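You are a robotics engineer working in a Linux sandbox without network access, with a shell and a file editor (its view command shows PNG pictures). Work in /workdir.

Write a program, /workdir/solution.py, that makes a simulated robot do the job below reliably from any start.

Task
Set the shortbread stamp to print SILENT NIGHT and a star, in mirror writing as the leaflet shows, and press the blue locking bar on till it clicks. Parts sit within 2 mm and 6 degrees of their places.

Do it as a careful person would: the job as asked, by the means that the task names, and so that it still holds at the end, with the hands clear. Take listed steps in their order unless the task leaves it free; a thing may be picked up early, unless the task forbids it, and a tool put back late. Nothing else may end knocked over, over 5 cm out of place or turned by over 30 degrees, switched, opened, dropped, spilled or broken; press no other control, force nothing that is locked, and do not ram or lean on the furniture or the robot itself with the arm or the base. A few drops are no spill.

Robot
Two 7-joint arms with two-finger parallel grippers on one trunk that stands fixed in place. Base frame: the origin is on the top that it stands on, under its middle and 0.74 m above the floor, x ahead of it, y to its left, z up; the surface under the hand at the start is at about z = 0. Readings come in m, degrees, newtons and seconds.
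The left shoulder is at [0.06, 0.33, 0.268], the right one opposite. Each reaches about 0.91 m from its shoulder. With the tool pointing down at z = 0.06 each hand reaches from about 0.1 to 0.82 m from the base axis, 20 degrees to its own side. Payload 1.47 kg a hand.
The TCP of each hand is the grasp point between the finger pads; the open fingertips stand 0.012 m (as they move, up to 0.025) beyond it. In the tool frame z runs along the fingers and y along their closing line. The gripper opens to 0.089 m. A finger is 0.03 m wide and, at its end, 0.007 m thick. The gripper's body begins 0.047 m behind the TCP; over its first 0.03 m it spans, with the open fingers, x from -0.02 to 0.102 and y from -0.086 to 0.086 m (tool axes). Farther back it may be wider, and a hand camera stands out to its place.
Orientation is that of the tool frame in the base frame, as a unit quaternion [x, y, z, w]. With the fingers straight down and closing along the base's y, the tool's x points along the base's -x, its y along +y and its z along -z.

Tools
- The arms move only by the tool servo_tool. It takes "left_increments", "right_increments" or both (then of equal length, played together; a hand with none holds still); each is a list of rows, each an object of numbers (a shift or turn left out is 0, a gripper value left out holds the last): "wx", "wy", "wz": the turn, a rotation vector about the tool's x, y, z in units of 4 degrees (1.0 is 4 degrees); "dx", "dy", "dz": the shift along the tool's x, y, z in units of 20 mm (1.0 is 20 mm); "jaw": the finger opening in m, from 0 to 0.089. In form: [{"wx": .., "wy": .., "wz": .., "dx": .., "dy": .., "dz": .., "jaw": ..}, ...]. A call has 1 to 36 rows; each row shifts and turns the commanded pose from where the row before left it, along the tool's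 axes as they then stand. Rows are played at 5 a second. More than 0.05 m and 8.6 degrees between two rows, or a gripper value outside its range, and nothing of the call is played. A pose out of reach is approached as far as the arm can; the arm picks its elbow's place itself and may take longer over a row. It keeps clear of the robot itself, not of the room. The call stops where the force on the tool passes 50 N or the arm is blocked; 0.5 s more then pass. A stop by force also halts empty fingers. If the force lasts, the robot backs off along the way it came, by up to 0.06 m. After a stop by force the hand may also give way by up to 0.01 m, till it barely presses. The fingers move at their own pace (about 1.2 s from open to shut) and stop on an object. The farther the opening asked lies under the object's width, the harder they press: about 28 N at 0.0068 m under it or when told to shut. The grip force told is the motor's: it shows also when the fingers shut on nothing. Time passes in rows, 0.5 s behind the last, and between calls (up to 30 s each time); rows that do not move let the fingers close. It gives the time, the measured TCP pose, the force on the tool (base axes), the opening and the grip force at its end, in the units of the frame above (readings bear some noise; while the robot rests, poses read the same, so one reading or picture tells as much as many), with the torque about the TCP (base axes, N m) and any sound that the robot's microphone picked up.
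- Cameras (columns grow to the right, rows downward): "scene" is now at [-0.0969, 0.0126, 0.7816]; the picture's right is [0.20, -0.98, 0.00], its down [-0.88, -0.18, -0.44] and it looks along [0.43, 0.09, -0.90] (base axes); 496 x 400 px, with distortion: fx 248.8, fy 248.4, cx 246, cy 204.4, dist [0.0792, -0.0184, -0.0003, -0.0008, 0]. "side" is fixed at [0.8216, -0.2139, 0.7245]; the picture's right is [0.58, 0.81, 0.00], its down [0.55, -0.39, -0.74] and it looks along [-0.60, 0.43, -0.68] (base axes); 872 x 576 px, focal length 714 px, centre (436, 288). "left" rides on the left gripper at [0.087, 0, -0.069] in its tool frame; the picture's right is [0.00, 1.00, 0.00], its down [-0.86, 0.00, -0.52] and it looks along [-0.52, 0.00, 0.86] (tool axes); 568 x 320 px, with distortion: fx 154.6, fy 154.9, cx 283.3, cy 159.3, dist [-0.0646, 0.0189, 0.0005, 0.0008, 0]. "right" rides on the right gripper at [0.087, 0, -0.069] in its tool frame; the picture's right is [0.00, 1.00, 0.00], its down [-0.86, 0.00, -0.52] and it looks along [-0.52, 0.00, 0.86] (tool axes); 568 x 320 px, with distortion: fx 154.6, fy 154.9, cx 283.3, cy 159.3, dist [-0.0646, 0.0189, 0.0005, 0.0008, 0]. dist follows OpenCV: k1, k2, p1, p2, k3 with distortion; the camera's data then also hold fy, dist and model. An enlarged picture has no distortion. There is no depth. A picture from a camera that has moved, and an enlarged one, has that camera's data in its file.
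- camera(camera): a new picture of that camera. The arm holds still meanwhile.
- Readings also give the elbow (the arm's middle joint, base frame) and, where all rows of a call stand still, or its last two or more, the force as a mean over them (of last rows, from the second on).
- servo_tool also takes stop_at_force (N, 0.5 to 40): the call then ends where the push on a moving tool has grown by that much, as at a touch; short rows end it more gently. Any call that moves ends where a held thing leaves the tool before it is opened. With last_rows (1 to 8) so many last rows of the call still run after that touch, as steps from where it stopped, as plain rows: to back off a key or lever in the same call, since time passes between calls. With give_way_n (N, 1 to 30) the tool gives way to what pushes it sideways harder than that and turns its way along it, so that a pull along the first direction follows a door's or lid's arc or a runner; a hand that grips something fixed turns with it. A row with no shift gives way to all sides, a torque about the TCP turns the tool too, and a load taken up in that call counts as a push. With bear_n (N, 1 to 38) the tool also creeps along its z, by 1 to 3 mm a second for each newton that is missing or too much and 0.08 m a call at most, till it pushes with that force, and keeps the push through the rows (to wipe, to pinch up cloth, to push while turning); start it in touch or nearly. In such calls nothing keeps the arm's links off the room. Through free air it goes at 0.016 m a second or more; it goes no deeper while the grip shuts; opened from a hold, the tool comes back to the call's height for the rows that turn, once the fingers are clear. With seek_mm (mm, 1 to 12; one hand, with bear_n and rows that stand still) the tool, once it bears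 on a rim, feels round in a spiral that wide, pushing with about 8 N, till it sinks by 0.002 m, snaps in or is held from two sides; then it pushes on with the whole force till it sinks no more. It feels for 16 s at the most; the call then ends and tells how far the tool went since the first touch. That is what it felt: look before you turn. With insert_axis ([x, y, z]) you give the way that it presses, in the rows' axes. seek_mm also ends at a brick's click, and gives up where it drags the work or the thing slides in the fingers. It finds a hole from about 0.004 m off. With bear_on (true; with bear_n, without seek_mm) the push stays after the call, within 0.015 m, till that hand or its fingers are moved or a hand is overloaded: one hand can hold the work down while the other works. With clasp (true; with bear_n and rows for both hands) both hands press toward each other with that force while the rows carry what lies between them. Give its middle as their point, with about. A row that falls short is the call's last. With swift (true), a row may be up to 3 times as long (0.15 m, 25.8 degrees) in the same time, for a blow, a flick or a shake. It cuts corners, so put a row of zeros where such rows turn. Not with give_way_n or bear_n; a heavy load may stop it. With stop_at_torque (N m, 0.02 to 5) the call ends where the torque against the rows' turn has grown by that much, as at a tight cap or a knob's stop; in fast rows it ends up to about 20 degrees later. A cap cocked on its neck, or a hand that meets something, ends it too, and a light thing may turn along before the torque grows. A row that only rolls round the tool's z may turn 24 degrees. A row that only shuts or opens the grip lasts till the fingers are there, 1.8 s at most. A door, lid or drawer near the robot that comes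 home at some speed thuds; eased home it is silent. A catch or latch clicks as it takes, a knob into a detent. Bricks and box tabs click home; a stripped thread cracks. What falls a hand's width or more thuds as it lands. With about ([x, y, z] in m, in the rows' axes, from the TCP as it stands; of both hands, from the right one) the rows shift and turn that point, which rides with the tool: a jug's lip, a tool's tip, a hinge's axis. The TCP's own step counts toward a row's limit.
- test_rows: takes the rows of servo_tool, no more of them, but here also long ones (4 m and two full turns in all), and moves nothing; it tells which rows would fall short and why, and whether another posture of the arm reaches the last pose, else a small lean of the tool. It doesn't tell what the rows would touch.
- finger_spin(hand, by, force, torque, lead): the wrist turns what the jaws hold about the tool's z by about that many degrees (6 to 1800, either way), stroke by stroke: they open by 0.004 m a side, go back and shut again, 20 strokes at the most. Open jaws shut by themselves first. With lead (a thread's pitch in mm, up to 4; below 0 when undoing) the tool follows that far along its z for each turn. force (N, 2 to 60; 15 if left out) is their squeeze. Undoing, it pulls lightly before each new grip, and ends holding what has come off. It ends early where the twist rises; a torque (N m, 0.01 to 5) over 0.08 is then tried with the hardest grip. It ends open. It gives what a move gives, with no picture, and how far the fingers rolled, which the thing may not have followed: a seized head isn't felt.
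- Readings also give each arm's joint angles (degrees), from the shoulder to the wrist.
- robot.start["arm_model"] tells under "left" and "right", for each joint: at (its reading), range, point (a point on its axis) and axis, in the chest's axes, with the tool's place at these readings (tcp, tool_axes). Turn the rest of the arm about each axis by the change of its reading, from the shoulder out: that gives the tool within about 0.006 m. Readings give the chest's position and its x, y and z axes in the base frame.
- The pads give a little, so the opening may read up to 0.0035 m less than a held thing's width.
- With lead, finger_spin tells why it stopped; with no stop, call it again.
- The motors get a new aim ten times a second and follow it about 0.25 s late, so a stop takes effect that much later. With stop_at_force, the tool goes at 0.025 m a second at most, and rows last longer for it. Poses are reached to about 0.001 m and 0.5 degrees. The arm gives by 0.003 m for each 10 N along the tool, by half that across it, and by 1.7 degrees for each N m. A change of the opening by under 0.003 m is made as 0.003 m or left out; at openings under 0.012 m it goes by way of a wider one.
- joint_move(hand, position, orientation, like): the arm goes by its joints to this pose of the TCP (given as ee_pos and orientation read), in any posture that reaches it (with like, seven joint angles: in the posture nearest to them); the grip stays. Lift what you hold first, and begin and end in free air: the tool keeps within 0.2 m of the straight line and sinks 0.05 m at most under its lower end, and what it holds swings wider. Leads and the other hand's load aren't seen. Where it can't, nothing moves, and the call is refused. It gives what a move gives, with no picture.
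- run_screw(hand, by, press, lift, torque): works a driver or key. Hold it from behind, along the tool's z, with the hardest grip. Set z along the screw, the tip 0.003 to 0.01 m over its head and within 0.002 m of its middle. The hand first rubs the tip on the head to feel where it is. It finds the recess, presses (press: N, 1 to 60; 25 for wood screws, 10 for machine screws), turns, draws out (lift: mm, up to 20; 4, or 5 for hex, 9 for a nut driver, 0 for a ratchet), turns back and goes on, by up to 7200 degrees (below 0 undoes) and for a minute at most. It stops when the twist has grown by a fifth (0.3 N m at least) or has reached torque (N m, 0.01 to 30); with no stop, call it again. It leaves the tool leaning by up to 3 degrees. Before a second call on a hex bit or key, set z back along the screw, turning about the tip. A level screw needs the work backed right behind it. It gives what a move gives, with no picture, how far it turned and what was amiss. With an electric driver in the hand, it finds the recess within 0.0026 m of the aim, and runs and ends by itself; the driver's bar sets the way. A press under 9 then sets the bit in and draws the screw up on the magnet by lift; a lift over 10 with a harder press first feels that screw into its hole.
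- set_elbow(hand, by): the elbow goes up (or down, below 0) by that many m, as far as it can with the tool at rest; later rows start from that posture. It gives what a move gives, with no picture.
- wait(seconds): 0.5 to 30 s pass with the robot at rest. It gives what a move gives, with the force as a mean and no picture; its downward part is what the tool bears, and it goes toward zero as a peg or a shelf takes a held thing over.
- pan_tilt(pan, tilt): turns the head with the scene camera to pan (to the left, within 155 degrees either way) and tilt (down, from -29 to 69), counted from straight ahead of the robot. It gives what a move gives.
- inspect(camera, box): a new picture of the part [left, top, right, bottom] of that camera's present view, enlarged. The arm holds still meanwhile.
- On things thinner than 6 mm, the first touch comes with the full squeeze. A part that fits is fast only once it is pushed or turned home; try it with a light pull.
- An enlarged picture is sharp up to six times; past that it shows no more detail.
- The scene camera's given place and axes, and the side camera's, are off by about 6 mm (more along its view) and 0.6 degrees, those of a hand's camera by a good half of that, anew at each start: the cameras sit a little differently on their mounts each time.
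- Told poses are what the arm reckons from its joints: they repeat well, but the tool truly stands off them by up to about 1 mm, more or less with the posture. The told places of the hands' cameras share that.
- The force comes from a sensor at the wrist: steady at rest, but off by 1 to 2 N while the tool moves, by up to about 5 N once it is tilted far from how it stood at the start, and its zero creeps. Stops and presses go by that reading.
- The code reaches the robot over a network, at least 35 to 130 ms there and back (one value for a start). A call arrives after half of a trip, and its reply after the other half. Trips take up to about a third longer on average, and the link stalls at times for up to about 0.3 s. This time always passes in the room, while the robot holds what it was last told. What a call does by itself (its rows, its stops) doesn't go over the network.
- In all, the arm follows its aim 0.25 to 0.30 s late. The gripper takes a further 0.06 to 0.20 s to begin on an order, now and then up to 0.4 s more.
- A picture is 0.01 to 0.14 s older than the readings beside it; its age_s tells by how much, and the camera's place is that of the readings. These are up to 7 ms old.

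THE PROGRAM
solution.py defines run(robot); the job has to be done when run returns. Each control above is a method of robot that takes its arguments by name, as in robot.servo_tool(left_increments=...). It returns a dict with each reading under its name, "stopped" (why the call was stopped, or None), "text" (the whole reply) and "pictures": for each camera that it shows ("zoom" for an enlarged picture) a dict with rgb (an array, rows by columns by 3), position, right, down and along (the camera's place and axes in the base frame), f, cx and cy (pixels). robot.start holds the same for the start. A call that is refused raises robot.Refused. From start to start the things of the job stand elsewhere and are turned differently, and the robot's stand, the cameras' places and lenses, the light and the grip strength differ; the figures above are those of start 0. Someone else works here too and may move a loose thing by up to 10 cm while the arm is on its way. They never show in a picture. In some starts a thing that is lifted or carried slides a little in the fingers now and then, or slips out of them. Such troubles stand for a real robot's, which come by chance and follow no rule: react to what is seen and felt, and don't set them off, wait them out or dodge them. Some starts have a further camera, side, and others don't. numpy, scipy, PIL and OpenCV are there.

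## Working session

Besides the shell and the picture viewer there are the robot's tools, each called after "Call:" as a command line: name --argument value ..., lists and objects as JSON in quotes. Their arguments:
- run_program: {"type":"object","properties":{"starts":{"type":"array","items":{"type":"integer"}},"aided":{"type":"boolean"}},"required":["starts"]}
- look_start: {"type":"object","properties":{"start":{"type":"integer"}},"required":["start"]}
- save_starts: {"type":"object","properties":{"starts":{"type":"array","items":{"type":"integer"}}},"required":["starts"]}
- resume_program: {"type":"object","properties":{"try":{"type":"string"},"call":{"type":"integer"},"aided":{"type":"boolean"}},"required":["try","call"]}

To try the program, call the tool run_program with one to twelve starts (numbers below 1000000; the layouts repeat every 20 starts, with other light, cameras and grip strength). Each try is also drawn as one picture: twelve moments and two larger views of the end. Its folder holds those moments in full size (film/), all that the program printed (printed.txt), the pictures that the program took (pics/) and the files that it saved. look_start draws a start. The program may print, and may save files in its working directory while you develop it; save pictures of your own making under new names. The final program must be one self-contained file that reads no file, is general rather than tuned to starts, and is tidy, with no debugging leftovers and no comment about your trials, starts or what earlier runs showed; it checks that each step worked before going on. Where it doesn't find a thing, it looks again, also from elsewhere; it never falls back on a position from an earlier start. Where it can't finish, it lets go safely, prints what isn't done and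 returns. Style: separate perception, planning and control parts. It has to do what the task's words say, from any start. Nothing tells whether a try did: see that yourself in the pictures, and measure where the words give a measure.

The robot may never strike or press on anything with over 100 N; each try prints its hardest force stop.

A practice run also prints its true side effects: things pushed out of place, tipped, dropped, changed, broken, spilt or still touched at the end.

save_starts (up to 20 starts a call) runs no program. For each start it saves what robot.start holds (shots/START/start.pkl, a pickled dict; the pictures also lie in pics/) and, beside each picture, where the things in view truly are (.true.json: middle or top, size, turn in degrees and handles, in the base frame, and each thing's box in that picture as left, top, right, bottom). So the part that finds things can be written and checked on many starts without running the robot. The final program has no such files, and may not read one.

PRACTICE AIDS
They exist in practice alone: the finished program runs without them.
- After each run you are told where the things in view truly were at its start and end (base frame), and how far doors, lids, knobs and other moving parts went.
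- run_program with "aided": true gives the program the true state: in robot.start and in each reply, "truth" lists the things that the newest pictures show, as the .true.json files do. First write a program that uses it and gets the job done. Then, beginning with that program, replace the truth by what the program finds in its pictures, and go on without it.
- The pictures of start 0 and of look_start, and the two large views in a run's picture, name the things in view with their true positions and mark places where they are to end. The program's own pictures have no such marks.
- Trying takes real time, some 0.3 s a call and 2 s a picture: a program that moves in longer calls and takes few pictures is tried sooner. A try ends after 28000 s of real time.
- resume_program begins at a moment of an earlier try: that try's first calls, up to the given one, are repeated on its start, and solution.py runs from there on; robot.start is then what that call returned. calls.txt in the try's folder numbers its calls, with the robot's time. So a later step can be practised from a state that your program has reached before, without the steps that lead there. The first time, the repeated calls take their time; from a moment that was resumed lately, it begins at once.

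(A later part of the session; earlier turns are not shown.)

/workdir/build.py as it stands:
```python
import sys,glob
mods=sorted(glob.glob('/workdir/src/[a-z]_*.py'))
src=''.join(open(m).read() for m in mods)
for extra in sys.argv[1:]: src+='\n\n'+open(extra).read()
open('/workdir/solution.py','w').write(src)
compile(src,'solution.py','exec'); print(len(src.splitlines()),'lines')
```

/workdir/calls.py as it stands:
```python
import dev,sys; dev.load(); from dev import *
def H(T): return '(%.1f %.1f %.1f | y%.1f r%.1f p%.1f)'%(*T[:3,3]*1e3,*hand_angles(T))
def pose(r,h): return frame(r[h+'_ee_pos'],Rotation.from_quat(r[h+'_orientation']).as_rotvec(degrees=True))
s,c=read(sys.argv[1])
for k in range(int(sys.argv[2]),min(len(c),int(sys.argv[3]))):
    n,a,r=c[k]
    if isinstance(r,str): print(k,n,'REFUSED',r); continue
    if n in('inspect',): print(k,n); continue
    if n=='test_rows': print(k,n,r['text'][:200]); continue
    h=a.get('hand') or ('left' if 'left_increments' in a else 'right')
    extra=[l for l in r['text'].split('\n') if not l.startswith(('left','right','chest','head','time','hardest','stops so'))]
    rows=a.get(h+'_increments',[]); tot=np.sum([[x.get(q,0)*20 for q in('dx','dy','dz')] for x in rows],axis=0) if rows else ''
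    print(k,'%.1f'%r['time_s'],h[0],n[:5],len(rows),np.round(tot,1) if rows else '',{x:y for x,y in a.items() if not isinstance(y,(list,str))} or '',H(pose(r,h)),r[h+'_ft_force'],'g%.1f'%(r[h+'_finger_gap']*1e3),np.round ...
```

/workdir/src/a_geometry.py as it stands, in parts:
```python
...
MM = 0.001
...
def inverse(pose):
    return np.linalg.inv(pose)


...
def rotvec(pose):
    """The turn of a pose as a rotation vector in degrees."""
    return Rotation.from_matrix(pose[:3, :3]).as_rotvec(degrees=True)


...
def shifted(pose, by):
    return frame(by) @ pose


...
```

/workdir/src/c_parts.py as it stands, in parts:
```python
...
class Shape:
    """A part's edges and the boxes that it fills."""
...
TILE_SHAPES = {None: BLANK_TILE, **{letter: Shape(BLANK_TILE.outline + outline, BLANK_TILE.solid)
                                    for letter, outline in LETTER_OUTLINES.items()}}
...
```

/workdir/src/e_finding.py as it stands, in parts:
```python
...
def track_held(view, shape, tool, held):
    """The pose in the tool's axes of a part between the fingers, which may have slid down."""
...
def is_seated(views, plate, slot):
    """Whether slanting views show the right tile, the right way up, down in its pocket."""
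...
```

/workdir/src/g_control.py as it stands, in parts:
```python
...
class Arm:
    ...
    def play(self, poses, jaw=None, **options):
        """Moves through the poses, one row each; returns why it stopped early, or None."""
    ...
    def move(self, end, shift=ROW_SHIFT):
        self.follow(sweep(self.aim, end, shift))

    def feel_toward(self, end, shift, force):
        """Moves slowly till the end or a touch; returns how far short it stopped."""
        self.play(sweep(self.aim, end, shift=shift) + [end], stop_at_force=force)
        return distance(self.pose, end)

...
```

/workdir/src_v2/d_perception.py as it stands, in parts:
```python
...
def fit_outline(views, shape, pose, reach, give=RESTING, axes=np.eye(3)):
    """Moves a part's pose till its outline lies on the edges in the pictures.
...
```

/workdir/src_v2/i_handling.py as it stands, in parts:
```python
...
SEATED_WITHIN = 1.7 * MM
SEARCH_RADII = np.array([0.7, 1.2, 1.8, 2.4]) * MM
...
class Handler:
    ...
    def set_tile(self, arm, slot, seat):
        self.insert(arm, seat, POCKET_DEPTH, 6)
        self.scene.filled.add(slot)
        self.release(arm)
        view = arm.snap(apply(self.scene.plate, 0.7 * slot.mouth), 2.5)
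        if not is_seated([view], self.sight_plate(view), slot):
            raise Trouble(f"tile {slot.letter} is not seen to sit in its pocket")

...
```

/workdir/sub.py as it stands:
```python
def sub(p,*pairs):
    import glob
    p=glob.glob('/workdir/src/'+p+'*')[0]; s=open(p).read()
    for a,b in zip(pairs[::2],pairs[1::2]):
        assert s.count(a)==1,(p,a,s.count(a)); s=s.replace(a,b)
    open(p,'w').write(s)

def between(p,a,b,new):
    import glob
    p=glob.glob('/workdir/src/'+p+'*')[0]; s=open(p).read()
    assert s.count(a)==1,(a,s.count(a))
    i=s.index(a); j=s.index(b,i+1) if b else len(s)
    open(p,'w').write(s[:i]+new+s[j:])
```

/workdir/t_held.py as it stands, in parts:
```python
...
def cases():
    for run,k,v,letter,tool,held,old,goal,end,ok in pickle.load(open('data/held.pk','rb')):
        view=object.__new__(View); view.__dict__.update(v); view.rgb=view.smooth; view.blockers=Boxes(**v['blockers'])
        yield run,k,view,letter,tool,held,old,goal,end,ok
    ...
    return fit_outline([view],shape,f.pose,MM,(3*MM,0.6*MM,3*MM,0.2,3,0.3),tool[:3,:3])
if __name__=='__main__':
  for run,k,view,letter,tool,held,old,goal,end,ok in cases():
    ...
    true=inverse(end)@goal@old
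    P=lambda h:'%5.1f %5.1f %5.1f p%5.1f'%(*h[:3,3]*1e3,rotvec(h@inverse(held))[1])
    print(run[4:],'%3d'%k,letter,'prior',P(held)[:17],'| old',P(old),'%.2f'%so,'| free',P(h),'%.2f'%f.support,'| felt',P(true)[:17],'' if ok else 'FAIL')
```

View /workdir/pics/m.png

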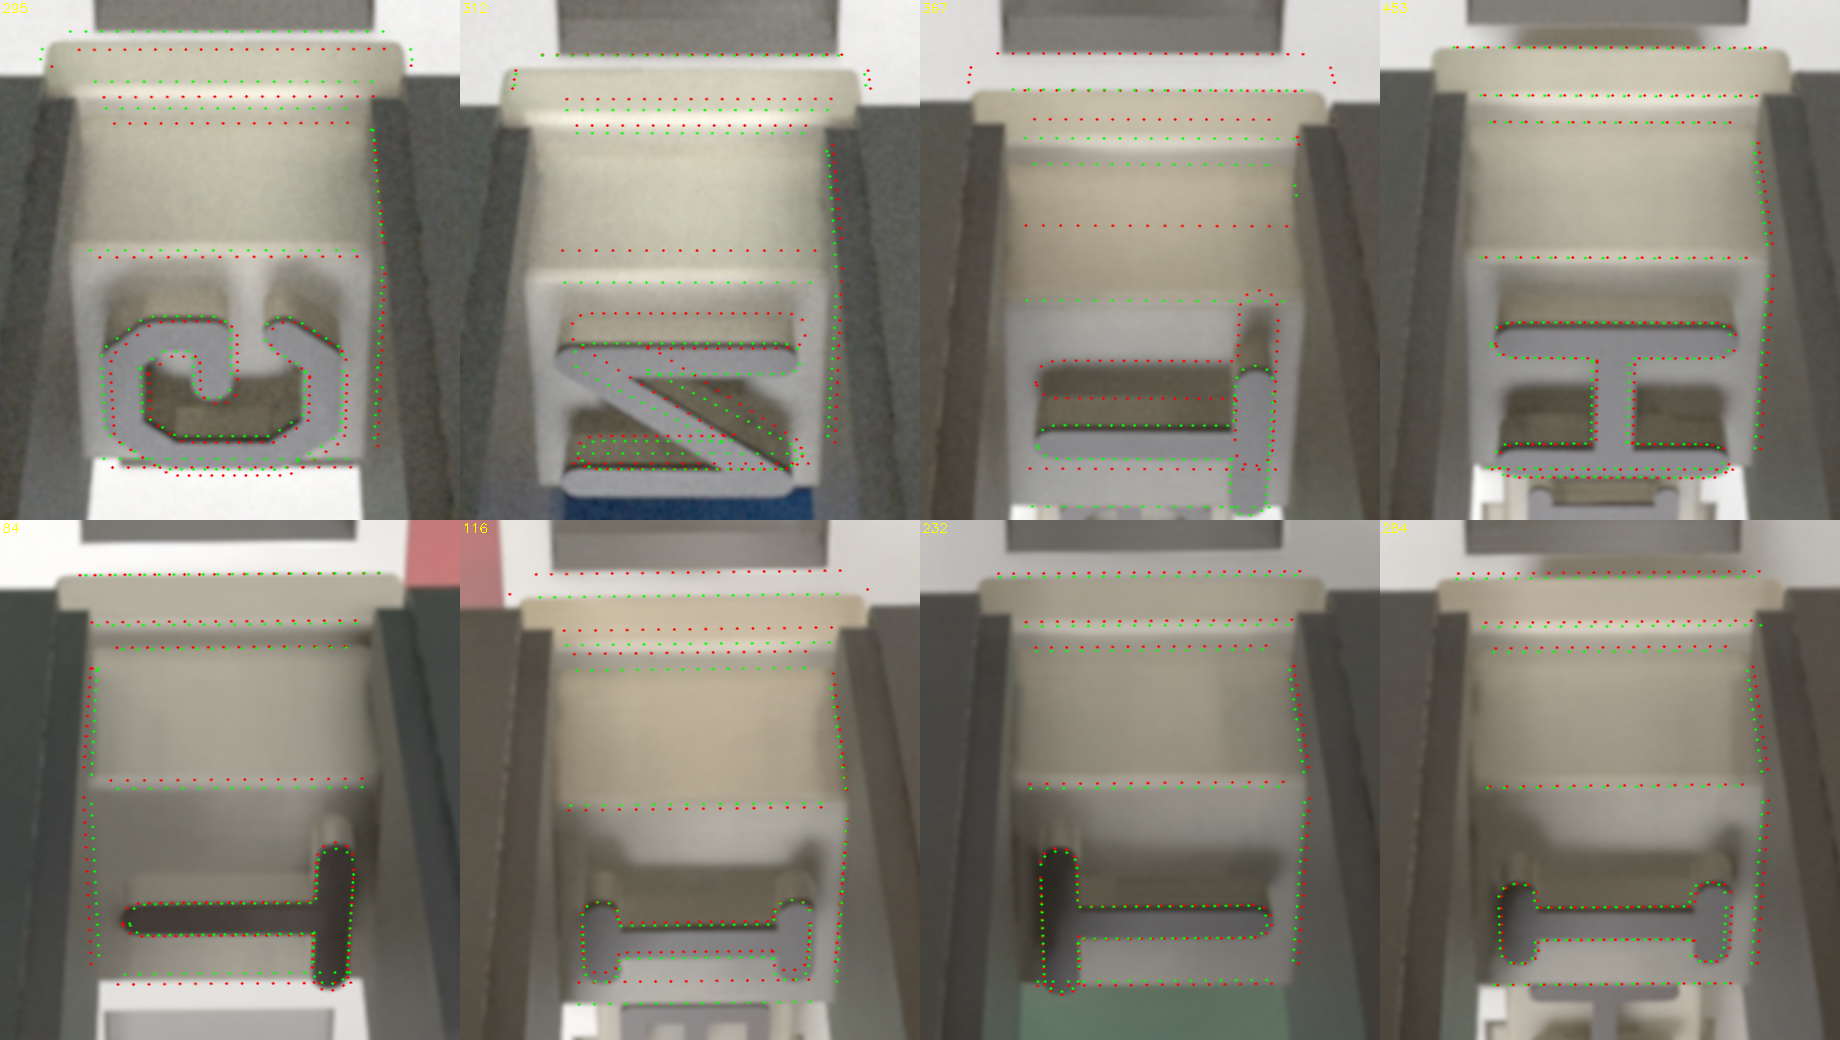

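```bash
cd /workdir && cat > t_held2.py <<'EOF'
from t_held import *
def glossy(shape):
    o=shape.outline
    return Shape(replace(o,dark=np.zeros_like(o.dark),relief=np.where(o.dark,0,o.relief)),shape.solid)
def track2(view, shape, tool, held, variant):
    shapes={'g':[glossy(shape)],'d':[shape],'b':[shape,glossy(shape)]}[variant]
    def fitted(sh,slide, depth):
        start = tool @ shifted(held, slide)
        return fit_outline([view], sh, start, 1.5 * MM, (depth, 0.6 * MM, depth, 0.2, 1, 0.3), tool[:3, :3])
    fits=[]
    for sh in shapes:
        f=fitted(sh,0*Z,0.45*MM); f.kind='still'; f.score=f.support; fits.append(f)
        for down,aside in itertools.product(np.arange(0,11,1.5),(-3,-1.5,0,1.5,3)):
            if down or aside:
                f=fitted(sh,np.array([aside,0,down])*MM,0.7*MM); f.kind='%.1f %.1f'%(aside,down); f.score=f.support-0.03-0.015*abs(aside); fits.append(f)
    return max(fits,key=lambda f:f.score)
if __name__=='__main__':
  ims=[]
  for run,k,view,letter,tool,held,old,goal,end,ok in cases():
    shape=TILE_SHAPES[letter]
    true=inverse(end)@goal@old
    P=lambda h:'%5.1f %5.1f %5.1f p%5.1f'%(*h[:3,3]*1e3,rotvec(h@inverse(held))[1])
    s=''
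    t=time.time()
    for v in 'dg':
        f=track2(view,shape,tool,held,v); s+=' | %s %s %.2f %-9s'%(v,P(inverse(tool)@f.pose),f.support,f.kind)
    print(run[4:],'%3d'%k,letter,'prior',P(held)[:17],s,'| felt',P(true)[:17],'' if ok else 'FAIL', '%.1f'%(time.time()-t))
EOF
python3 t_held2.py
```

```text
start18  52 S prior   0.2   0.0  33.5  | d  -0.4  -0.6  33.4 p -0.5 0.76 still     | g  -0.4  -0.6  33.4 p -0.3 0.71 still     | felt  -0.3  -0.1  33.3  1.1
start18  68 N prior   0.1  -0.0  32.9  | d  -0.4   0.3  32.5 p -0.6 0.72 still     | g  -0.8   0.5  33.1 p  0.5 0.71 -1.5 0.0  | felt  -0.9  -0.1  32.6  1.1
start18  86 L prior   0.1  -0.0  32.9  | d  -0.5   0.5  36.4 p  0.4 0.70 0.0 3.0   | g   0.1   0.4  36.1 p  0.9 0.66 0.0 3.0   | felt   0.8   0.4  34.7  1.0
start18 102 I prior  -0.0   0.0  33.4  | d  -0.4  -0.3  33.8 p  0.1 0.75 still     | g  -0.4  -0.3  33.8 p  0.0 0.71 still     | felt  -0.1  -0.5  33.1  1.0
start18 118 E prior  -0.6  -0.0  33.0  | d   0.3   0.1  33.1 p -0.1 0.73 still     | g   0.3   0.1  33.1 p -0.1 0.76 still     | felt   0.0  -0.3  32.9  1.1
start18 135 T prior  -0.2  -0.0  33.3  | d   0.3  -0.2  34.7 p  0.4 0.72 0.0 1.5   | g   0.4  -0.2  34.6 p  0.2 0.75 0.0 1.5   | felt   0.1   0.2  33.8  1.1
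start18 151 I prior   0.0   0.0  32.9  | d   0.4  -0.2  33.5 p  0.1 0.78 still     | g   0.4  -0.2  33.5 p  0.1 0.77 still     | felt   0.4  -0.2  32.7  1.1
start18 167 H prior   0.3   0.0  33.2  | d  -0.4  -0.8  33.6 p -0.6 0.78 -1.5 1.5  | g  -0.2  -0.1  33.3 p -0.6 0.66 still     | felt  -0.2  -0.3  33.1  1.2
start18 185 G prior  -0.5  -0.0  33.6  | d  -0.4   0.3  33.0 p  0.1 0.69 still     | g  -0.4   0.3  32.9 p -0.1 0.73 still     | felt  -1.2   0.1  33.2  1.2
start18 206 N prior   0.0  -0.0  32.8  | d  -2.4  -1.0  36.1 p -0.6 0.73 -1.5 3.0  | g  -2.7  -0.7  36.4 p -0.5 0.62 -3.0 4.5  | felt   0.1   0.7  35.2 FAIL 1.3
start18 216 N prior  -0.1  -0.1  32.9  | d  -2.6  -1.0  35.8 p  0.5 0.76 -3.0 3.0  | g  -2.2  -0.4  35.3 p -0.3 0.61 -1.5 1.5  | felt  -1.3  -0.9  37.9 FAIL 1.1
start18 226 N prior   0.2  -0.8  32.6  | d  -2.5  -0.8  36.0 p  0.8 0.77 -1.5 3.0  | g  -2.4  -1.0  35.5 p -1.1 0.74 -1.5 3.0  | felt  -1.0  -1.2  39.5 FAIL 1.2
start18 270 N prior   0.5  -0.0  33.0  | d  -1.4  -0.4  33.2 p -0.3 0.79 -1.5 0.0  | g  -1.4  -0.4  33.2 p -0.3 0.73 -1.5 0.0  | felt  -0.6  -0.3  33.5  1.1
start18 301 T prior  -0.3   0.0  32.9  | d  -0.9  -0.6  33.0 p -0.4 0.73 still     | g  -0.8  -0.4  32.8 p -0.7 0.64 still     | felt  -1.0  -0.5  33.2  1.1
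start17  60 N prior  -0.4  -0.0  33.2  | d  -0.3   0.6  33.6 p -0.5 0.75 still     | g  -1.3   0.4  34.8 p -1.1 0.63 0.0 1.5   | felt  -0.7   1.2  33.3  1.1
start17  76 S prior  -0.3  -0.0  33.2  | d  -0.3   0.6  33.4 p -0.6 0.81 still     | g  -0.3   0.6  33.4 p -0.5 0.78 still     | felt  -1.2   0.7  41.1 FAIL 1.1
start17  86 S prior  -0.3   0.6  33.3  | d   0.7   0.5  41.8 p -0.2 0.82 0.0 9.0   | g   0.6   0.5  41.7 p -1.7 0.81 1.5 9.0   | felt   1.1   0.2  40.8  1.2
start17 103 I prior  -0.3  -0.0  32.7  | d   1.1   0.1  32.3 p -1.6 0.86 1.5 0.0   | g   1.1   0.1  32.3 p -1.6 0.83 1.5 0.0   | felt   0.5   0.7  32.8  1.0
start17 120 T prior   0.4   0.0  33.1  | d  -0.0  -0.7  32.9 p -1.2 0.63 still     | g  -0.9  -0.6  33.9 p -0.7 0.62 -1.5 1.5  | felt  -0.6  -1.2  33.6  1.0
start17 137 L prior   0.5  -0.0  33.1  | d   0.9   0.1  33.3 p  0.1 0.85 still     | g   0.9   0.1  33.4 p -0.1 0.79 still     | felt   0.4   0.9  34.8  1.0
start17 279 E prior   0.2  -0.0  32.7  | d   2.2   0.1  32.0 p -0.2 0.88 1.5 0.0   | g   1.6   0.1  33.0 p  0.7 0.81 0.0 1.5   | felt   1.0   0.6  32.6  1.1
start17 295 G prior  -0.0   0.0  33.2  | d  -0.1  -0.5  33.2 p -0.9 0.45 still     | g   1.5  -0.7  32.8 p -0.4 0.58 1.5 0.0   | felt  -0.4  -0.7  33.1  1.1
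start17 312 N prior  -0.0  -0.0  32.9  | d  -0.5  -0.3  36.2 p -1.1 0.46 0.0 3.0   | g   0.3  -0.6  33.6 p -0.6 0.63 0.0 1.5   | felt   0.0  -0.5  34.6  1.2
start17 350 I prior   0.2  -0.0  32.8  | d   0.6  -0.1  33.8 p -0.1 0.84 0.0 1.5   | g   0.6  -0.2  33.8 p -0.2 0.81 0.0 1.5   | felt   0.3  -0.2  32.5  1.0
start17 367 T prior  -0.4   0.0  33.4  | d  -2.4  -0.3  34.1 p -0.3 0.67 -1.5 0.0  | g  -2.4  -0.4  34.0 p -0.4 0.68 -1.5 0.0  | felt   1.2  -0.2  34.9  1.0
start17 422 * prior   0.1   0.0  33.1  | d   0.0  -0.1  35.4 p -0.1 0.51 0.0 3.0   | g   0.2  -0.7  35.3 p  0.3 0.72 0.0 3.0   | felt   0.3  -0.5  34.4  1.0
start17 453 H prior   0.1   0.0  33.2  | d  -0.0  -0.5  33.2 p -0.1 0.51 still     | g  -1.0  -0.6  34.0 p -0.5 0.70 -1.5 1.5  | felt  -0.6  -0.6  33.5  1.1
start9  66 N prior  -0.5   0.0  33.3  | d  -1.3   0.2  33.3 p -0.4 0.78 still     | g  -1.3   0.2  33.4 p -0.3 0.68 still     | felt  -1.5   0.6  32.9  1.2
start9  84 T prior  -0.3   0.0  33.4  | d  -1.1   0.6  33.6 p -0.6 0.71 still     | g  -1.5   0.6  34.3 p  0.4 0.67 -1.5 0.0  | felt  -0.9   0.2  33.4  1.2
start9 100 E prior  -0.0  -0.0  33.1  | d   0.0  -0.6  33.0 p -0.4 0.65 still     | g   0.0  -0.6  33.0 p -0.4 0.69 still     | felt   0.0  -0.6  33.1  1.4
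start9 116 I prior   0.2   0.0  33.1  | d  -2.1  -0.5  34.3 p -0.0 0.71 -1.5 0.0  | g  -2.0  -0.5  34.2 p -0.2 0.71 -1.5 0.0  | felt  -0.0  -0.1  35.2  1.1
start9 149 L prior   0.1   0.0  33.1  | d  -0.8   0.3  33.2 p -1.2 0.80 still     | g  -0.3   0.3  33.1 p -0.5 0.69 still     | felt  -1.0   0.0  33.2  1.1
start9 182 S prior  -0.7  -0.0  33.4  | d  -0.9   0.0  33.5 p -0.7 0.82 still     | g  -0.9   0.0  33.4 p -0.9 0.76 still     | felt  -1.2   0.1  33.6  1.1
start9 198 G prior  -0.5  -0.0  33.1  | d  -0.1  -0.1  33.3 p -0.6 0.64 still     | g  -0.1  -0.1  33.3 p -0.7 0.72 still     | felt  -0.9  -0.2  33.2  1.1
start9 216 H prior  -0.4  -0.0  32.8  | d  -0.8   0.4  32.9 p -1.1 0.62 still     | g  -0.8   0.5  32.9 p -1.1 0.54 still     | felt  -1.4   0.3  33.0  1.2
start9 232 T prior  -0.2  -0.0  32.9  | d  -1.8  -0.7  34.1 p  0.6 0.72 -1.5 1.5  | g  -0.3  -0.6  32.5 p -0.1 0.58 still     | felt  -0.3  -0.7  32.6  1.1
start9 284 I prior  -0.4   0.0  32.9  | d  -1.7  -0.8  33.8 p  0.3 0.70 -1.5 1.5  | g  -1.6  -0.5  33.6 p  0.1 0.61 -1.5 0.0  | felt  -0.6  -0.7  33.3  1.0
start9 322 * prior  -0.1  -0.0  32.7  | d  -0.5   0.2  33.1 p  0.1 0.80 still     | g  -0.6   0.2  33.1 p -0.2 0.75 still     | felt  -0.1   0.5  32.8  1.1
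start9 358 N prior  -0.1   0.0  33.1  | d  -0.6  -0.0  33.4 p -0.2 0.75 still     | g  -0.6  -0.0  33.3 p -0.6 0.69 still     | felt  -1.0   0.1  33.4  1.1
```

```bash
cd /workdir && cat > /tmp/p.py <<'EOF'
from sub import sub,between
between('e_','def track_held(','def is_seated(','''def track_held(view, shape, tool, held):
    """The pose in the tool's axes of a part between the fingers, where it may have slid; or None."""
    def fitted(look, aside, down):
        give = (0.7 if aside or down else 0.45) * MM
        start = tool @ shifted(held, np.array([aside, 0, down]) * MM)
        fit = fit_outline([view], look, start, 1.5 * MM, (give, 0.6 * MM, give, 0.2, 1, 0.3), tool[:3, :3])
        return replace(fit, support=fit.support - 0.05 * bool(aside or down) - 0.015 * abs(aside))

    fits = [fitted(shape, 0, 0)]
    if fits[0].support < 0.72:
        slides = itertools.product((shape, in_glare(shape)), np.arange(-3, 4, 1.5), np.arange(0, 11, 1.5))
        fits = itertools.starmap(fitted, slides)
    fit = max(fits, key=lambda fit: fit.support)
    return inverse(tool) @ fit.pose if fit.support > 0.4 else None


''')
sub('c_','''def joined(items):''','''def in_glare(shape):
    """A shape whose dark faces shine, so that their edges may be steps either way."""
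    edges = shape.outline
    return Shape(replace(edges, dark=np.zeros_like(edges.dark), relief=edges.relief * ~edges.dark), shape.solid)


def joined(items):''')
between('i_','    @staticmethod\n    def feel_in(','    def set_tile(','''    @staticmethod
    def feel_in(arm, goal, depth):
        """Lowers the load gently; if it lands on a rim, circles under a light push till it drops in."""
        def height():
            return arm.pose[2, 3] - goal[2, 3]

        for above in (8 * MM, 2.5 * MM):
            arm.move(shifted(goal, (depth + above) * Z), shift=8 * MM)
        arm.feel_toward(shifted(goal, -1.5 * MM * Z), MM, 2)
        down = max(SEATED_WITHIN, min(height(), depth + SEATED_WITHIN) - depth + SEATED_WITHIN)
        for radius in SEARCH_RADII:
            if height() < down or height() > depth + SEATED_WITHIN or not arm.holding:
                break
            centre = shifted(goal, height() * Z)
            angles = np.linspace(0, 2 * np.pi, 11) + radius / MM * 3
            ring = [shifted(centre, radius * np.array([np.cos(a), np.sin(a), 0])) for a in angles]
            arm.play([centre, *ring, centre, centre], bear_n=2.5)
        return arm.holding and height() < down

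''')
EOF
python3 /tmp/p.py; grep -n "SEATED_WITHIN" src/*.py; python3 calls.py 014 0 0 2>&1 | head -3; ls runs | tail -8
```

```text
src/i_handling.py:7:SEATED_WITHIN = 1.7 * MM
src/i_handling.py:126:        down = max(SEATED_WITHIN, min(height(), depth + SEATED_WITHIN) - depth + SEATED_WITHIN)
src/i_handling.py:128:            if height() < down or height() > depth + SEATED_WITHIN or not arm.holding:
013_start9
014_start0
014_start17
014_start18
014_start9
015_start18
015_start8
016_start17
```

```bash
cd /workdir && cat > /tmp/p.py <<'EOF'
from sub import sub,between
between('i_','    @staticmethod\n    def feel_in(','    def set_tile(','''    @staticmethod
    def feel_in(arm, goal, depth):
        """Lowers the load gently; if it lands on a rim, circles under a light push till it drops in."""
        def height():
            return arm.pose[2, 3] - goal[2, 3]

        for above in (8 * MM, 2.5 * MM):
            arm.move(shifted(goal, (depth + above) * Z), shift=8 * MM)
        arm.feel_toward(shifted(goal, -1.5 * MM * Z), MM, 2)
        for radius in SEARCH_RADII:
            if not (arm.holding and SEATED_WITHIN < height() < depth + SEATED_WITHIN):
                break
            centre = shifted(goal, height() * Z)
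            angles = np.linspace(0, 2 * np.pi, 11) + radius / MM * 3
            ring = [shifted(centre, radius * np.array([np.cos(a), np.sin(a), 0])) for a in angles]
            arm.play([centre, *ring, centre, centre], bear_n=2.5)
        return arm.holding and height() <= SEATED_WITHIN

''')
sub('i_','SEATED_WITHIN = 1.7 * MM','SEATED_WITHIN = 2.3 * MM')
EOF
python3 /tmp/p.py; cat rec.py; python3 build.py rec.py; python3 - <<'EOF'
from t_held import *
for run,k,view,letter,tool,held,old,goal,end,ok in cases():
    t=time.time(); h=track_held(view,TILE_SHAPES[letter],tool,held); true=inverse(end)@goal@old
    print(run[4:],k,letter,h[:3,3]*1e3,true[:3,3]*1e3,'%.1f'%(time.time()-t))
EOF
```

```text
import pickle, time, traceback
np.set_printoptions(precision=3, suppress=True, linewidth=200)
class Recorder:
    def __init__(s, robot):
        s._r = robot; s.start = robot.start; s.Refused = robot.Refused
        s._f = open('rec.pk', 'wb'); pickle.dump(dict(robot.start), s._f)
    def __getattr__(s, name):
        def call(**a):
            s._n = s.__dict__.get('_n', 0) + 1
            if s._n > 900: raise RuntimeError('too many calls')
            try: r = getattr(s._r, name)(**a)
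            except s.Refused as e:
                pickle.dump((name, a, str(e)), s._f); raise
            pickle.dump((name, a, dict(r)), s._f); s._f.flush(); return r
        return call
_plain_run = run
def run(robot):
    t = time.time(); rec = Recorder(robot)
    try: _plain_run(rec)
    except Exception: print(traceback.format_exc()[-600:])
    print('wall %.0f cpu %.0f' % (time.time() - t, time.process_time()))
2181 lines
start18 52 S [-0.391 -0.625 33.424] [-0.252 -0.149 33.291] 0.0
start18 68 N [-0.447  0.281 32.462] [-0.923 -0.128 32.641] 1.4
start18 86 L [-0.475  0.523 36.415] [ 0.752  0.404 34.676] 1.1
start18 102 I [-0.398 -0.315 33.824] [-0.108 -0.453 33.113] 0.0
start18 118 E [ 0.282  0.052 33.075] [ 0.012 -0.303 32.898] 0.0
start18 135 T [ 0.382 -0.171 34.586] [ 0.075  0.16  33.754] 1.0
start18 151 I [ 0.365 -0.204 33.486] [ 0.355 -0.179 32.694] 0.0
start18 167 H [-0.415 -0.795 33.558] [-0.213 -0.342 33.129] 1.2
start18 185 G [-0.408  0.339 32.91 ] [-1.217  0.066 33.154] 1.2
start18 206 N [-2.405 -0.991 36.102] [ 0.085  0.663 35.236] 1.4
start18 216 N [-2.552 -1.008 35.822] [-1.26  -0.859 37.858] 1.3
start18 226 N [-2.461 -0.819 35.974] [-0.99  -1.174 39.52 ] 1.2
start18 270 N [-1.371 -0.436 33.186] [-0.621 -0.293 33.497] 1.2
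start18 301 T [-0.867 -0.611 32.997] [-1.018 -0.473 33.236] 0.0
start17 60 N [-0.298  0.628 33.554] [-0.672  1.177 33.262] 0.0
start17 76 S [-0.305  0.643 33.373] [-1.199  0.669 41.073] 0.0
start17 86 S [ 0.685  0.535 41.827] [ 1.15   0.247 40.844] 1.3
start17 103 I [ 1.075  0.113 32.266] [ 0.535  0.721 32.789] 1.2
start17 120 T [-0.017 -0.748 32.906] [-0.585 -1.166 33.598] 1.1
start17 137 L [ 0.923  0.085 33.325] [ 0.388  0.928 34.824] 0.0
start17 279 E [ 2.194  0.082 32.046] [ 0.965  0.648 32.571] 1.2
start17 295 G [ 1.509 -0.705 32.839] [-0.385 -0.68  33.089] 1.2
start17 312 N [ 0.286 -0.601 33.551] [ 0.006 -0.494 34.573] 1.3
start17 350 I [ 0.577 -0.09  33.795] [ 0.306 -0.23  32.519] 1.1
start17 367 T [-2.411 -0.441 34.043] [ 1.243 -0.224 34.921] 1.2
start17 422 * [ 0.172 -0.749 35.329] [ 0.314 -0.486 34.4  ] 1.2
start17 453 H [-0.958 -0.589 33.988] [-0.584 -0.647 33.505] 1.2
start9 66 N [-1.274  0.157 33.319] [-1.46   0.617 32.95 ] 0.0
start9 84 T [-1.085  0.601 33.593] [-0.874  0.233 33.416] 1.1
start9 100 E [ 0.004 -0.63  33.014] [ 0.028 -0.557 33.052] 1.3
start9 116 I [-2.042 -0.487 34.213] [-0.007 -0.129 35.215] 1.1
start9 149 L [-0.768  0.293 33.207] [-1.029  0.045 33.237] 0.0
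start9 182 S [-0.902  0.013 33.505] [-1.151  0.1   33.629] 0.0
start9 198 G [-0.115 -0.121 33.296] [-0.921 -0.216 33.189] 1.3
start9 216 H [-0.777  0.357 32.919] [-1.436  0.326 33.012] 1.2
start9 232 T [-1.76  -0.697 34.115] [-0.332 -0.722 32.615] 1.1
start9 284 I [-1.718 -0.754 33.797] [-0.57  -0.73  33.342] 1.2
start9 322 * [-0.481  0.211 33.096] [-0.139  0.48  32.809] 0.0
start9 358 N [-0.642 -0.007 33.374] [-1.017  0.117 33.353] 0.0
```

Call:
run_program --starts '[0,13,2,3]'

```text
start 0: the program ran to its end; ended at 682 s after 439 calls; force stops 0; side effects: none; picture: runs/017_start0/film.png
truly, at the start (base frame, m): stamp plate middle [0.232, 0.161, 0.024], turned 29.0 degrees; letter s tile middle [0.155, -0.12, 0.017], turned 133.0 degrees; letter i tile middle [0.404, 0.394, 0.021], turned -97.0 degrees; letter l tile middle [0.288, 0.468, 0.021], turned -179.0 degrees; letter e tile middle [0.358, 0.314, 0.021], turned -42.0 degrees; letter n tile middle [0.226, -0.024, 0.021], turned 26.0 degrees; letter t tile middle [0.406, 0.268, 0.021], turned -159.0 degrees; letter n tile middle [0.304, -0.223, 0.01], turned 99.0 degrees; letter i tile middle [0.17, 0.422, 0.021], turned 64.0 degrees; letter g tile middle [0.415, -0.06, 0.021], turned 81.0 degrees; letter h tile middle [0.271, 0.324, 0.021], turned -120.0 degrees; letter t tile middle [0.352, 0.425, 0.021], turned -86.0 degrees; star tile middle [0.203, -0.168, 0.021], turned -25.0 degrees; locking bar middle [0.4, 0.15, 0.025], turned -90.0 degrees; shortbread stamp leaflet middle [0.564, 0.128, 0.133], turned -91.0 degrees; letter j tile middle [0.334, 0.01, 0.021], turned -175.0 degrees
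truly, at the end (base frame, m): stamp plate middle [0.231, 0.16, 0.024], turned 29.0 degrees; letter s tile middle [0.275, 0.226, 0.031], turned -151.0 degrees; letter i tile middle [0.251, 0.212, 0.031], turned -151.0 degrees; letter l tile middle [0.226, 0.199, 0.031], turned 29.0 degrees; letter e tile middle [0.201, 0.185, 0.031], turned 29.0 degrees; letter n tile middle [0.177, 0.172, 0.031], turned 29.0 degrees; letter t tile middle [0.153, 0.158, 0.031], turned 29.0 degrees; letter n tile middle [0.31, 0.162, 0.031], turned 29.0 degrees; letter i tile middle [0.286, 0.149, 0.031], turned 29.0 degrees; letter g tile middle [0.261, 0.135, 0.031], turned 29.0 degrees; letter h tile middle [0.237, 0.122, 0.031], turned -151.0 degrees; letter t tile middle [0.212, 0.109, 0.031], turned 29.0 degrees; star tile middle [0.188, 0.095, 0.031], turned 29.0 degrees; locking bar middle [0.231, 0.16, 0.033], turned -151.0 degrees
Trouble: a tile is not where it was.
The stamp is set and its bar has clicked home.
wall 947 cpu 69

start 13: the program ran to its end; ended at 1093 s after 610 calls; force stops 0; side effects: none; picture: runs/017_start13/film.png
truly, at the start (base frame, m): stamp plate middle [0.263, 0.142, 0.024], turned -91.0 degrees; letter s tile middle [0.302, -0.182, 0.021], turned 120.0 degrees; letter i tile middle [0.246, 0.331, 0.021], turned -70.0 degrees; letter l tile middle [0.2, 0.361, 0.021], turned 29.0 degrees; letter e tile middle [0.395, 0.33, 0.021], turned -10.0 degrees; letter n tile middle [0.19, -0.135, 0.021], turned 87.0 degrees; letter t tile middle [0.289, 0.264, 0.021], turned -3.0 degrees; letter n tile middle [0.407, -0.183, 0.021], turned 92.0 degrees; letter i tile middle [0.378, 0.371, 0.021], turned 180.0 degrees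; letter g tile middle [0.424, -0.036, 0.021], turned 121.0 degrees; letter h tile middle [0.298, 0.439, 0.021], turned -64.0 degrees; letter t tile middle [0.343, 0.451, 0.021], turned 170.0 degrees; star tile middle [0.138, -0.012, 0.01], turned -147.0 degrees; locking bar middle [0.419, 0.124, 0.025], turned 99.0 degrees; shortbread stamp leaflet middle [0.576, 0.195, 0.133], turned -92.0 degrees; letter j tile middle [0.33, -0.013, 0.021], turned -177.0 degrees
truly, at the end (base frame, m): stamp plate middle [0.264, 0.146, 0.024], turned -90.0 degrees; letter s tile middle [0.299, 0.076, 0.031], turned 90.0 degrees; letter i tile middle [0.227, 0.104, 0.031], turned -90.0 degrees; letter l tile middle [0.3, 0.131, 0.031], turned -90.0 degrees; letter e tile middle [0.299, 0.16, 0.031], turned -90.0 degrees; letter n tile middle [0.228, 0.076, 0.031], turned 90.0 degrees; letter t tile middle [0.3, 0.215, 0.031], turned -90.0 degrees; letter n tile middle [0.3, 0.187, 0.031], turned 90.0 degrees; letter i tile middle [0.299, 0.104, 0.031], turned 89.0 degrees; letter g tile middle [0.227, 0.132, 0.031], turned -90.0 degrees; letter h tile middle [0.228, 0.16, 0.031], turned -90.0 degrees; letter t tile middle [0.228, 0.188, 0.031], turned -90.0 degrees; star tile middle [0.138, -0.012, 0.01], turned -147.0 degrees; locking bar middle [0.419, 0.124, 0.025], turned 99.0 degrees
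Trouble: no way was found to set *.
Trouble: no way was found to set *.
Trouble: no way was found to set *.
Trouble: no way was found to set *.
Trouble: no way was found to set *.
Trouble: no way was found to set *.
Trouble: no way was found to set *.
Trouble: no way was found to set *.
Not done: the bar is not locked. Tiles that are not set: *.
wall 1521 cpu 279

start 2: the program ran to its end; ended at 496 s after 353 calls; force stops 0; side effects: none; picture: runs/017_start2/film.png
truly, at the start (base frame, m): stamp plate middle [0.265, 0.05, 0.024], turned -90.0 degrees; letter s tile middle [0.132, -0.17, 0.011], turned 79.0 degrees; letter i tile middle [0.34, 0.361, 0.021], turned 170.0 degrees; letter l tile middle [0.248, 0.18, 0.021], turned 67.0 degrees; letter e tile middle [0.401, 0.262, 0.021], turned -11.0 degrees; letter n tile middle [0.257, -0.161, 0.021], turned 31.0 degrees; letter t tile middle [0.383, -0.068, 0.021], turned 21.0 degrees; letter n tile middle [0.271, -0.269, 0.021], turned 137.0 degrees; letter i tile middle [0.224, 0.312, 0.021], turned -111.0 degrees; letter g tile middle [0.303, -0.164, 0.021], turned -96.0 degrees; letter h tile middle [0.316, 0.292, 0.021], turned -79.0 degrees; letter t tile middle [0.171, -0.037, 0.021], turned 122.0 degrees; star tile middle [0.392, -0.205, 0.021], turned 55.0 degrees; locking bar middle [0.411, 0.13, 0.022], turned 76.0 degrees; letter y tile middle [0.272, -0.206, 0.021], turned -10.0 degrees; letter j tile middle [0.334, -0.09, 0.021], turned -175.0 degrees
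truly, at the end (base frame, m): stamp plate middle [0.265, 0.05, 0.024], turned -90.0 degrees; letter s tile middle [0.302, -0.02, 0.031], turned 90.0 degrees; letter i tile middle [0.302, 0.008, 0.031], turned 90.0 degrees; letter l tile middle [0.302, 0.035, 0.031], turned -90.0 degrees; letter e tile middle [0.302, 0.064, 0.031], turned -90.0 degrees; letter n tile middle [0.302, 0.092, 0.031], turned 90.0 degrees; letter t tile middle [0.302, 0.12, 0.031], turned -90.0 degrees; letter n tile middle [0.229, -0.021, 0.031], turned 90.0 degrees; letter i tile middle [0.229, 0.007, 0.031], turned -90.0 degrees; letter g tile middle [0.229, 0.036, 0.031], turned -90.0 degrees; letter h tile middle [0.229, 0.063, 0.031], turned -90.0 degrees; letter t tile middle [0.229, 0.092, 0.031], turned -90.0 degrees; star tile middle [0.229, 0.119, 0.031], turned 90.0 degrees; locking bar middle [0.265, 0.05, 0.033], turned 90.0 degrees; letter y tile middle [0.272, -0.206, 0.021], turned -10.0 degrees
Trouble: the right arm found no way to its work.
The stamp is set and its bar has clicked home.
wall 708 cpu 60

start 3: the program ran to its end; ended at 591 s after 391 calls; force stops 0; side effects: none; picture: runs/017_start3/film.png
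truly, at the start (base frame, m): stamp plate middle [0.244, 0.012, 0.024], turned 4.0 degrees; letter s tile middle [0.148, -0.118, 0.015], turned -87.0 degrees; letter i tile middle [0.176, 0.302, 0.021], turned -164.0 degrees; letter l tile middle [0.262, 0.191, 0.021], turned 62.0 degrees; letter e tile middle [0.415, 0.241, 0.021], turned -126.0 degrees; letter n tile middle [0.424, -0.229, 0.021], turned -79.0 degrees; letter t tile middle [0.406, 0.165, 0.021], turned 98.0 degrees; letter n tile middle [0.374, -0.19, 0.021], turned 175.0 degrees; letter i tile middle [0.317, 0.296, 0.021], turned -34.0 degrees; letter g tile middle [0.43, -0.086, 0.021], turned -12.0 degrees; letter h tile middle [0.336, 0.376, 0.021], turned 105.0 degrees; letter t tile middle [0.275, 0.388, 0.021], turned -108.0 degrees; star tile middle [0.227, -0.125, 0.021], turned 171.0 degrees; locking bar middle [0.4, 0.051, 0.025], turned -91.0 degrees; shortbread stamp leaflet middle [0.578, -0.026, 0.133], turned -89.0 degrees; letter j tile middle [0.33, -0.088, 0.021], turned -177.0 degrees
truly, at the end (base frame, m): stamp plate middle [0.243, 0.012, 0.024], turned 4.0 degrees; letter s tile middle [0.31, 0.053, 0.031], turned 4.0 degrees; letter i tile middle [0.287, -0.021, 0.031], turned -176.0 degrees; letter l tile middle [0.254, 0.049, 0.031], turned 4.0 degrees; letter e tile middle [0.227, 0.047, 0.031], turned 4.0 degrees; letter n tile middle [0.199, 0.046, 0.031], turned 4.0 degrees; letter t tile middle [0.171, 0.043, 0.031], turned 3.0 degrees; letter n tile middle [0.315, -0.019, 0.031], turned -176.0 degrees; letter i tile middle [0.283, 0.051, 0.031], turned 4.0 degrees; letter g tile middle [0.26, -0.023, 0.031], turned 4.0 degrees; letter h tile middle [0.231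, -0.024, 0.031], turned 4.0 degrees; letter t tile middle [0.203, -0.026, 0.031], turned 4.0 degrees; star tile middle [0.175, -0.028, 0.031], turned -176.0 degrees; locking bar middle [0.243, 0.012, 0.033], turned 4.0 degrees; letter y tile middle [0.265, -0.202, 0.021], turned -12.0 degrees
Trouble: the left arm did not get through: stopped (left hand): the held thing left the tool; the commanded pose is now the measured one.
Trouble: tile T is not seen to sit in its pocket.
The stamp is set and its bar has clicked home.
wall 899 cpu 109
```

View /workdir/runs/017_start13/film.png

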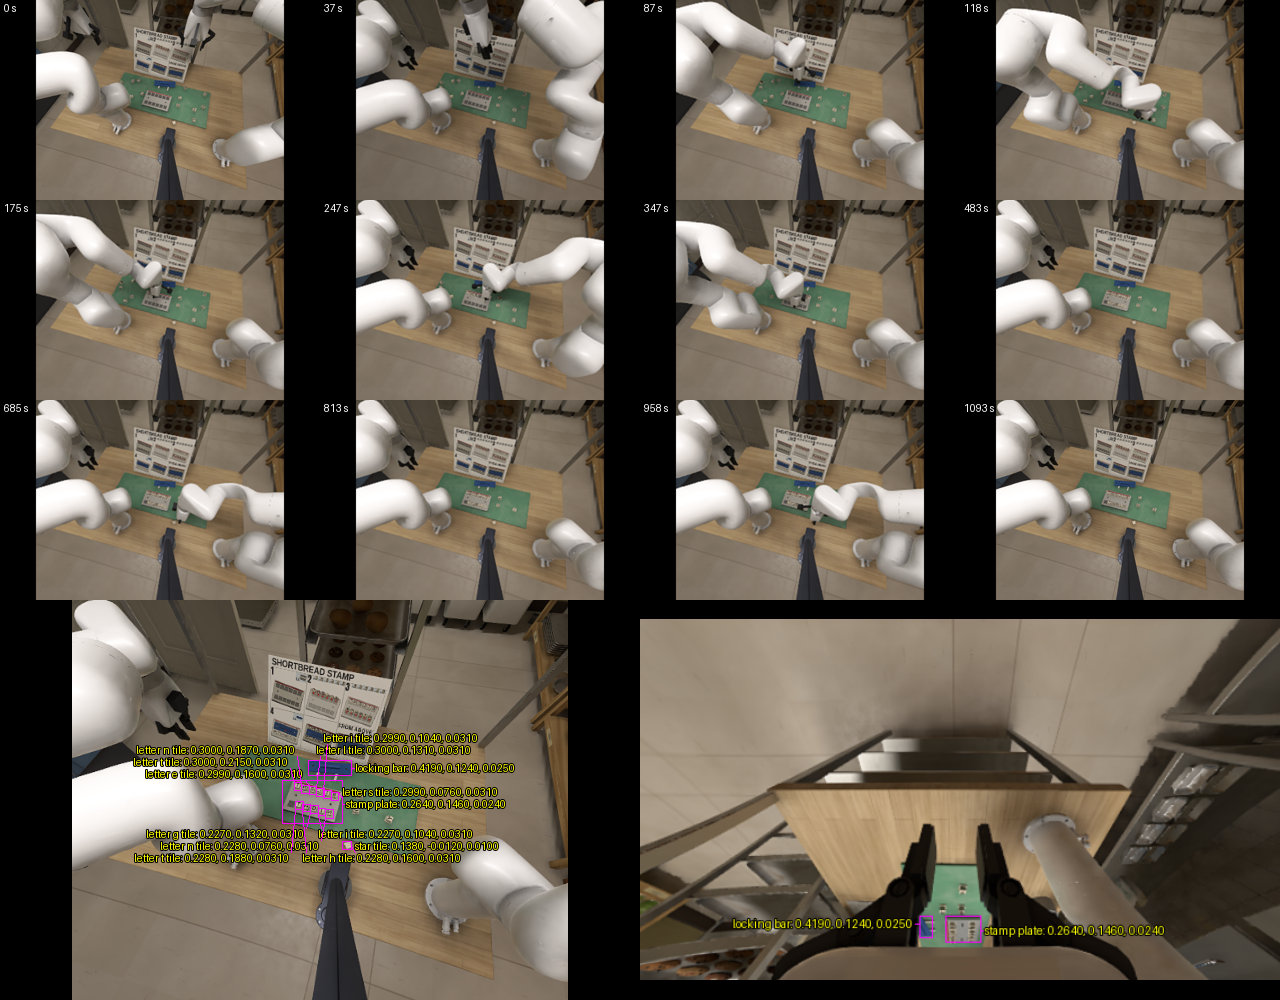

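```bash
cd /workdir; cat trace.py; cat cache.py | head -60; ls shots/13
```

```text
"""trace.py RUN [from to]: replays a run with its own solution.py and logs the steps; keeps perception calls in LOG."""
import sys,glob,functools,pickle,time
import numpy as np
import dev
def replay(run,verbose=True,span=(0,1e9),quiet=()):
    d=glob.glob(f'/workdir/runs/{run}')[0]
    ns={'__name__':'sol'}; import types; m=types.ModuleType('sol'); sys.modules['sol']=m; ns=m.__dict__
    exec(compile(open(d+'/solution.py').read(),'sol.py','exec'),ns)
    r=dev.Replay(d); LOG=[]; lines=[]
    def now():
        for k in range(r.k-1,-1,-1):
            x=r.calls[k][2]
            if isinstance(x,dict) and 'time_s' in x: return x['time_s']
        return 0
    def say(*a):
        if verbose and span[0]<=r.k<=span[1] and a[0] not in quiet: print(f'{r.k:3d} {now():4.0f}s',*a)
    def P(T): return '(%.0f %.0f %.1f | h%.0f t%.0f)'%(*T[:3,3]*1e3,ns['heading_of'](T),ns['tilt_of'](T))
    def H(T): return '(%.0f %.0f %.0f | y%.0f r%.0f p%.0f)'%(*T[:3,3]*1e3,*ns['hand_angles'](T))
    def rel(A,B): D=np.linalg.inv(A)@B; return np.round(np.r_[D[:3,3]*1e3,ns['rotvec'](D)],1)
    import copy
    def hook(name,show,owner=None):
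        o=ns[owner] if owner else None; f=getattr(o,name) if o else ns[name]
        static=o is not None and isinstance(o.__dict__[name],staticmethod)
        def g(*a,**k):
            a0=[copy.copy(x) if type(x).__name__ in('Tile','Scene') else x for x in a]
            for x in a0:
                if type(x).__name__=='Scene': x.tiles=list(x.tiles); x.filled=set(x.filled)
            a0=[set(x) if isinstance(x,set) else x for x in a0]
            try: out=f(*a,**k)
            except ns['Trouble'] as e: raise
            LOG.append((name,r.k,a0,out))
            s=show(a0,out)
            if s is not None: say(name,s)
            return out
        if o: setattr(o,name,staticmethod(g) if static else g)
        else: ns[name]=g
    F=lambda f:'None' if f is None else 's%.2f n%d'%(f.support,f.samples)
    hook('track_tile',lambda a,o:f'{a[1].letter} {P(a[1].pose)} {"None" if o is None else rel(a[1].pose,o)[[0,1,5]]}')
    hook('track_held',lambda a,o:'None' if o is None else f'{rel(a[3],o)}')
    hook('track_plate',lambda a,o:f'{F(o)} {rel(a[1],o.pose)[[0,1,5]] if o else ""}' if o is None or o.support<0.85 or np.abs(rel(a[1],o.pose)[:2]).max()>1.5 else None)
    hook('track_bar',lambda a,o:f'{F(o)} {P(a[1])} {rel(a[1],o.pose) if o else ""}')
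    hook('is_seated',lambda a,o:None if o else f'{a[2].letter} NO')
    hook('study_tile',lambda a,o:f'{np.round(a[1]*1e3)} -> '+('None' if o is None else f'{o.letter} {P(o.pose)}'))
    hook('upright_tile',lambda a,o:None)
    hook('find_tiles',lambda a,o:f'{"".join(sorted(t.letter for t in o[0]))} doubtful {[tuple(int(v) for v in s[:2]*1e3) for s in o[1]]} clutter {len(o[2].poses)}')
    hook('find_bar',lambda a,o:'None' if o is None else P(o))
    hook('fit_mount',lambda a,o:f'n{len(a[0])} rms {o[2]*1e3:.2f}')
    hook('turning_move',lambda a,o:f'{a[1].letter} {P(a[1].pose)} '+('None' if o is None else f'pick {H(a[1].pose@o[0].tool)} w{o[0].width*1e3:.0f} down {H(o[1])} tile {P(o[1]@np.linalg.inv(o[0].tool))}'))
    hook('direct_move',lambda a,o:None if o else f'{P(a[2])} None')
    hook('feel_toward',lambda a,o:f'{a[0].name[0]} short {o*1e3:.1f} {(a[0].link.readings["stopped"] or "")[:22]}' if o>0.0028 else None,'Arm')
    hook('feel_in',lambda a,o:f'{a[0].name[0]} {o} {np.round((a[0].pose[:3,3]-a[1][:3,3])*1e3,1)} gap {a[0].gap*1e3:.1f}','Handler')
    hook('_go',lambda a,o:None if o else f'{a[1].name} FAILED from {H(a[1].aim)} j7 {a[1].joints[6]:.0f}'+(f' to {H(a[2][0])}' if isinstance(a[2],list) else ''),'Cell')
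    hook('reaches',lambda a,o:None if o else f'{a[0].name[0]} NO to {H(a[1])} '+a[0].link.readings['text'][:int(__import__("os").environ.get("TXT",0))],'Arm')
    hook('swing_to',lambda a,o:(None if np.abs(a[0].joints-a[2]).max()<15 else f'{a[0].name[0]} other posture {np.round(a[0].joints-a[2])}') if o else f'{a[0].name[0]} REFUSED from {H(a[0].aim)} to {H(a[1])}','Arm')
    ns['print']=lambda *a:say('>>>',*a)
    job=None
    try: ns.get('_plain_run',ns['run'])(r)
    except dev.Diverged as e: print('diverged',e)
    return ns,LOG,job,r
if __name__=='__main__':
    import os
    replay(sys.argv[1],True,tuple(map(int,sys.argv[2:4])) or (0,1e9),os.environ.get('Q','').split(','))
import pickle, os, sys, importlib.util
spec=importlib.util.spec_from_file_location('tr','/workdir/trace.py'); tr=importlib.util.module_from_spec(spec); spec.loader.exec_module(tr)
import dev, numpy as np
def convert(x):
    """Rebuilds an object of a replayed run with the classes of the present source."""
    n=type(x).__name__
    if n in('View','Boxes','Scene','Tile','Shape','Outline','Fit','Grip','Room','Chain'):
        y=object.__new__(getattr(dev,n)); y.__dict__.update({k:convert(v) for k,v in vars(x).items()}); return y
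    if n=='Slot': return dev.Slot(x.row,x.column)
    if isinstance(x,(list,tuple,set)): return type(x)(convert(v) for v in x)
    return x
def logged(run,names=None):
    f=f'/workdir/runs/{run}/log.pk'
    if not os.path.exists(f):
        ns,LOG,job,r=tr.replay(run,False); memo={}
        def conv(x):
            n=type(x).__name__
            if n=='View':
                if id(x) not in memo: y=object.__new__(dev.View); y.__dict__.update(vars(x)); y.blockers=convert(x.blockers); y.smooth=None; y.rgb=x.rgb.astype('f2'); memo[id(x)]=y
                return memo[id(x)]
            if isinstance(x,(list,tuple)): return type(x)(conv(v) for v in x)
            return convert(x)
        pickle.dump([(n,k,conv(a),conv(o)) for n,k,a,o in LOG if n not in('swing_to','_go','reaches','feel_toward','feel_in')],open(f,'wb'))
    L=[e for e in pickle.load(open(f,'rb')) if names is None or e[0] in names]
    def fix(x):
        if type(x).__name__=='View':
            if x.smooth is None: x.rgb=x.rgb.astype('f4'); x.smooth=dev.cv2.GaussianBlur(x.rgb,(0,0),0.8)
        elif isinstance(x,(list,tuple)):
            for v in x: fix(v)
    for e in L: fix(e[2])
    return L
def maps(stations,s,spots=()):
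    D=dev; ims=[]
    for V in stations:
        P=D.table_map(V,0.022); im=np.clip(P.rgb*P.seen[...,None],0,255).astype('u1')
        for B,c in ((s.leaflet,(255,0,0)),(s.board,(255,255,0)),(s.clutter,(255,0,255)),(D.ROBOT_FEET,(0,0,255))):
            cs=D.cv2.findContours(P.covered_by(B).astype('u1'),D.cv2.RETR_LIST,D.cv2.CHAIN_APPROX_NONE)[0]; D.cv2.drawContours(im,cs,-1,c,1)
        for p in spots: D.cv2.circle(im,tuple(int(v) for v in (p[:2]-P.pose[:2,3])/1e-3+P.middle),20,(0,255,255),1)
        im=im.transpose(1,0,2)[::-1,::-1]; cols=np.flatnonzero(im.any(axis=(0,2))); ims.append(im)
    return ims

def truth(start):
    import json,glob
    T={}
    for f in glob.glob(f'/workdir/shots/{start%20}/pics/*.true.json'):
        j=json.load(open(f))
        for t in (j if isinstance(j,list) else j['things']):
            p=t['centre']
            if 'tile' in t['name']: T[(t['name'],round(p[0],2),round(p[1],2))]=(t['name'].replace('letter ','').replace(' tile','').replace('star','*').upper(),np.array(p))
    return list(T.values())
pics
start.pkl
```

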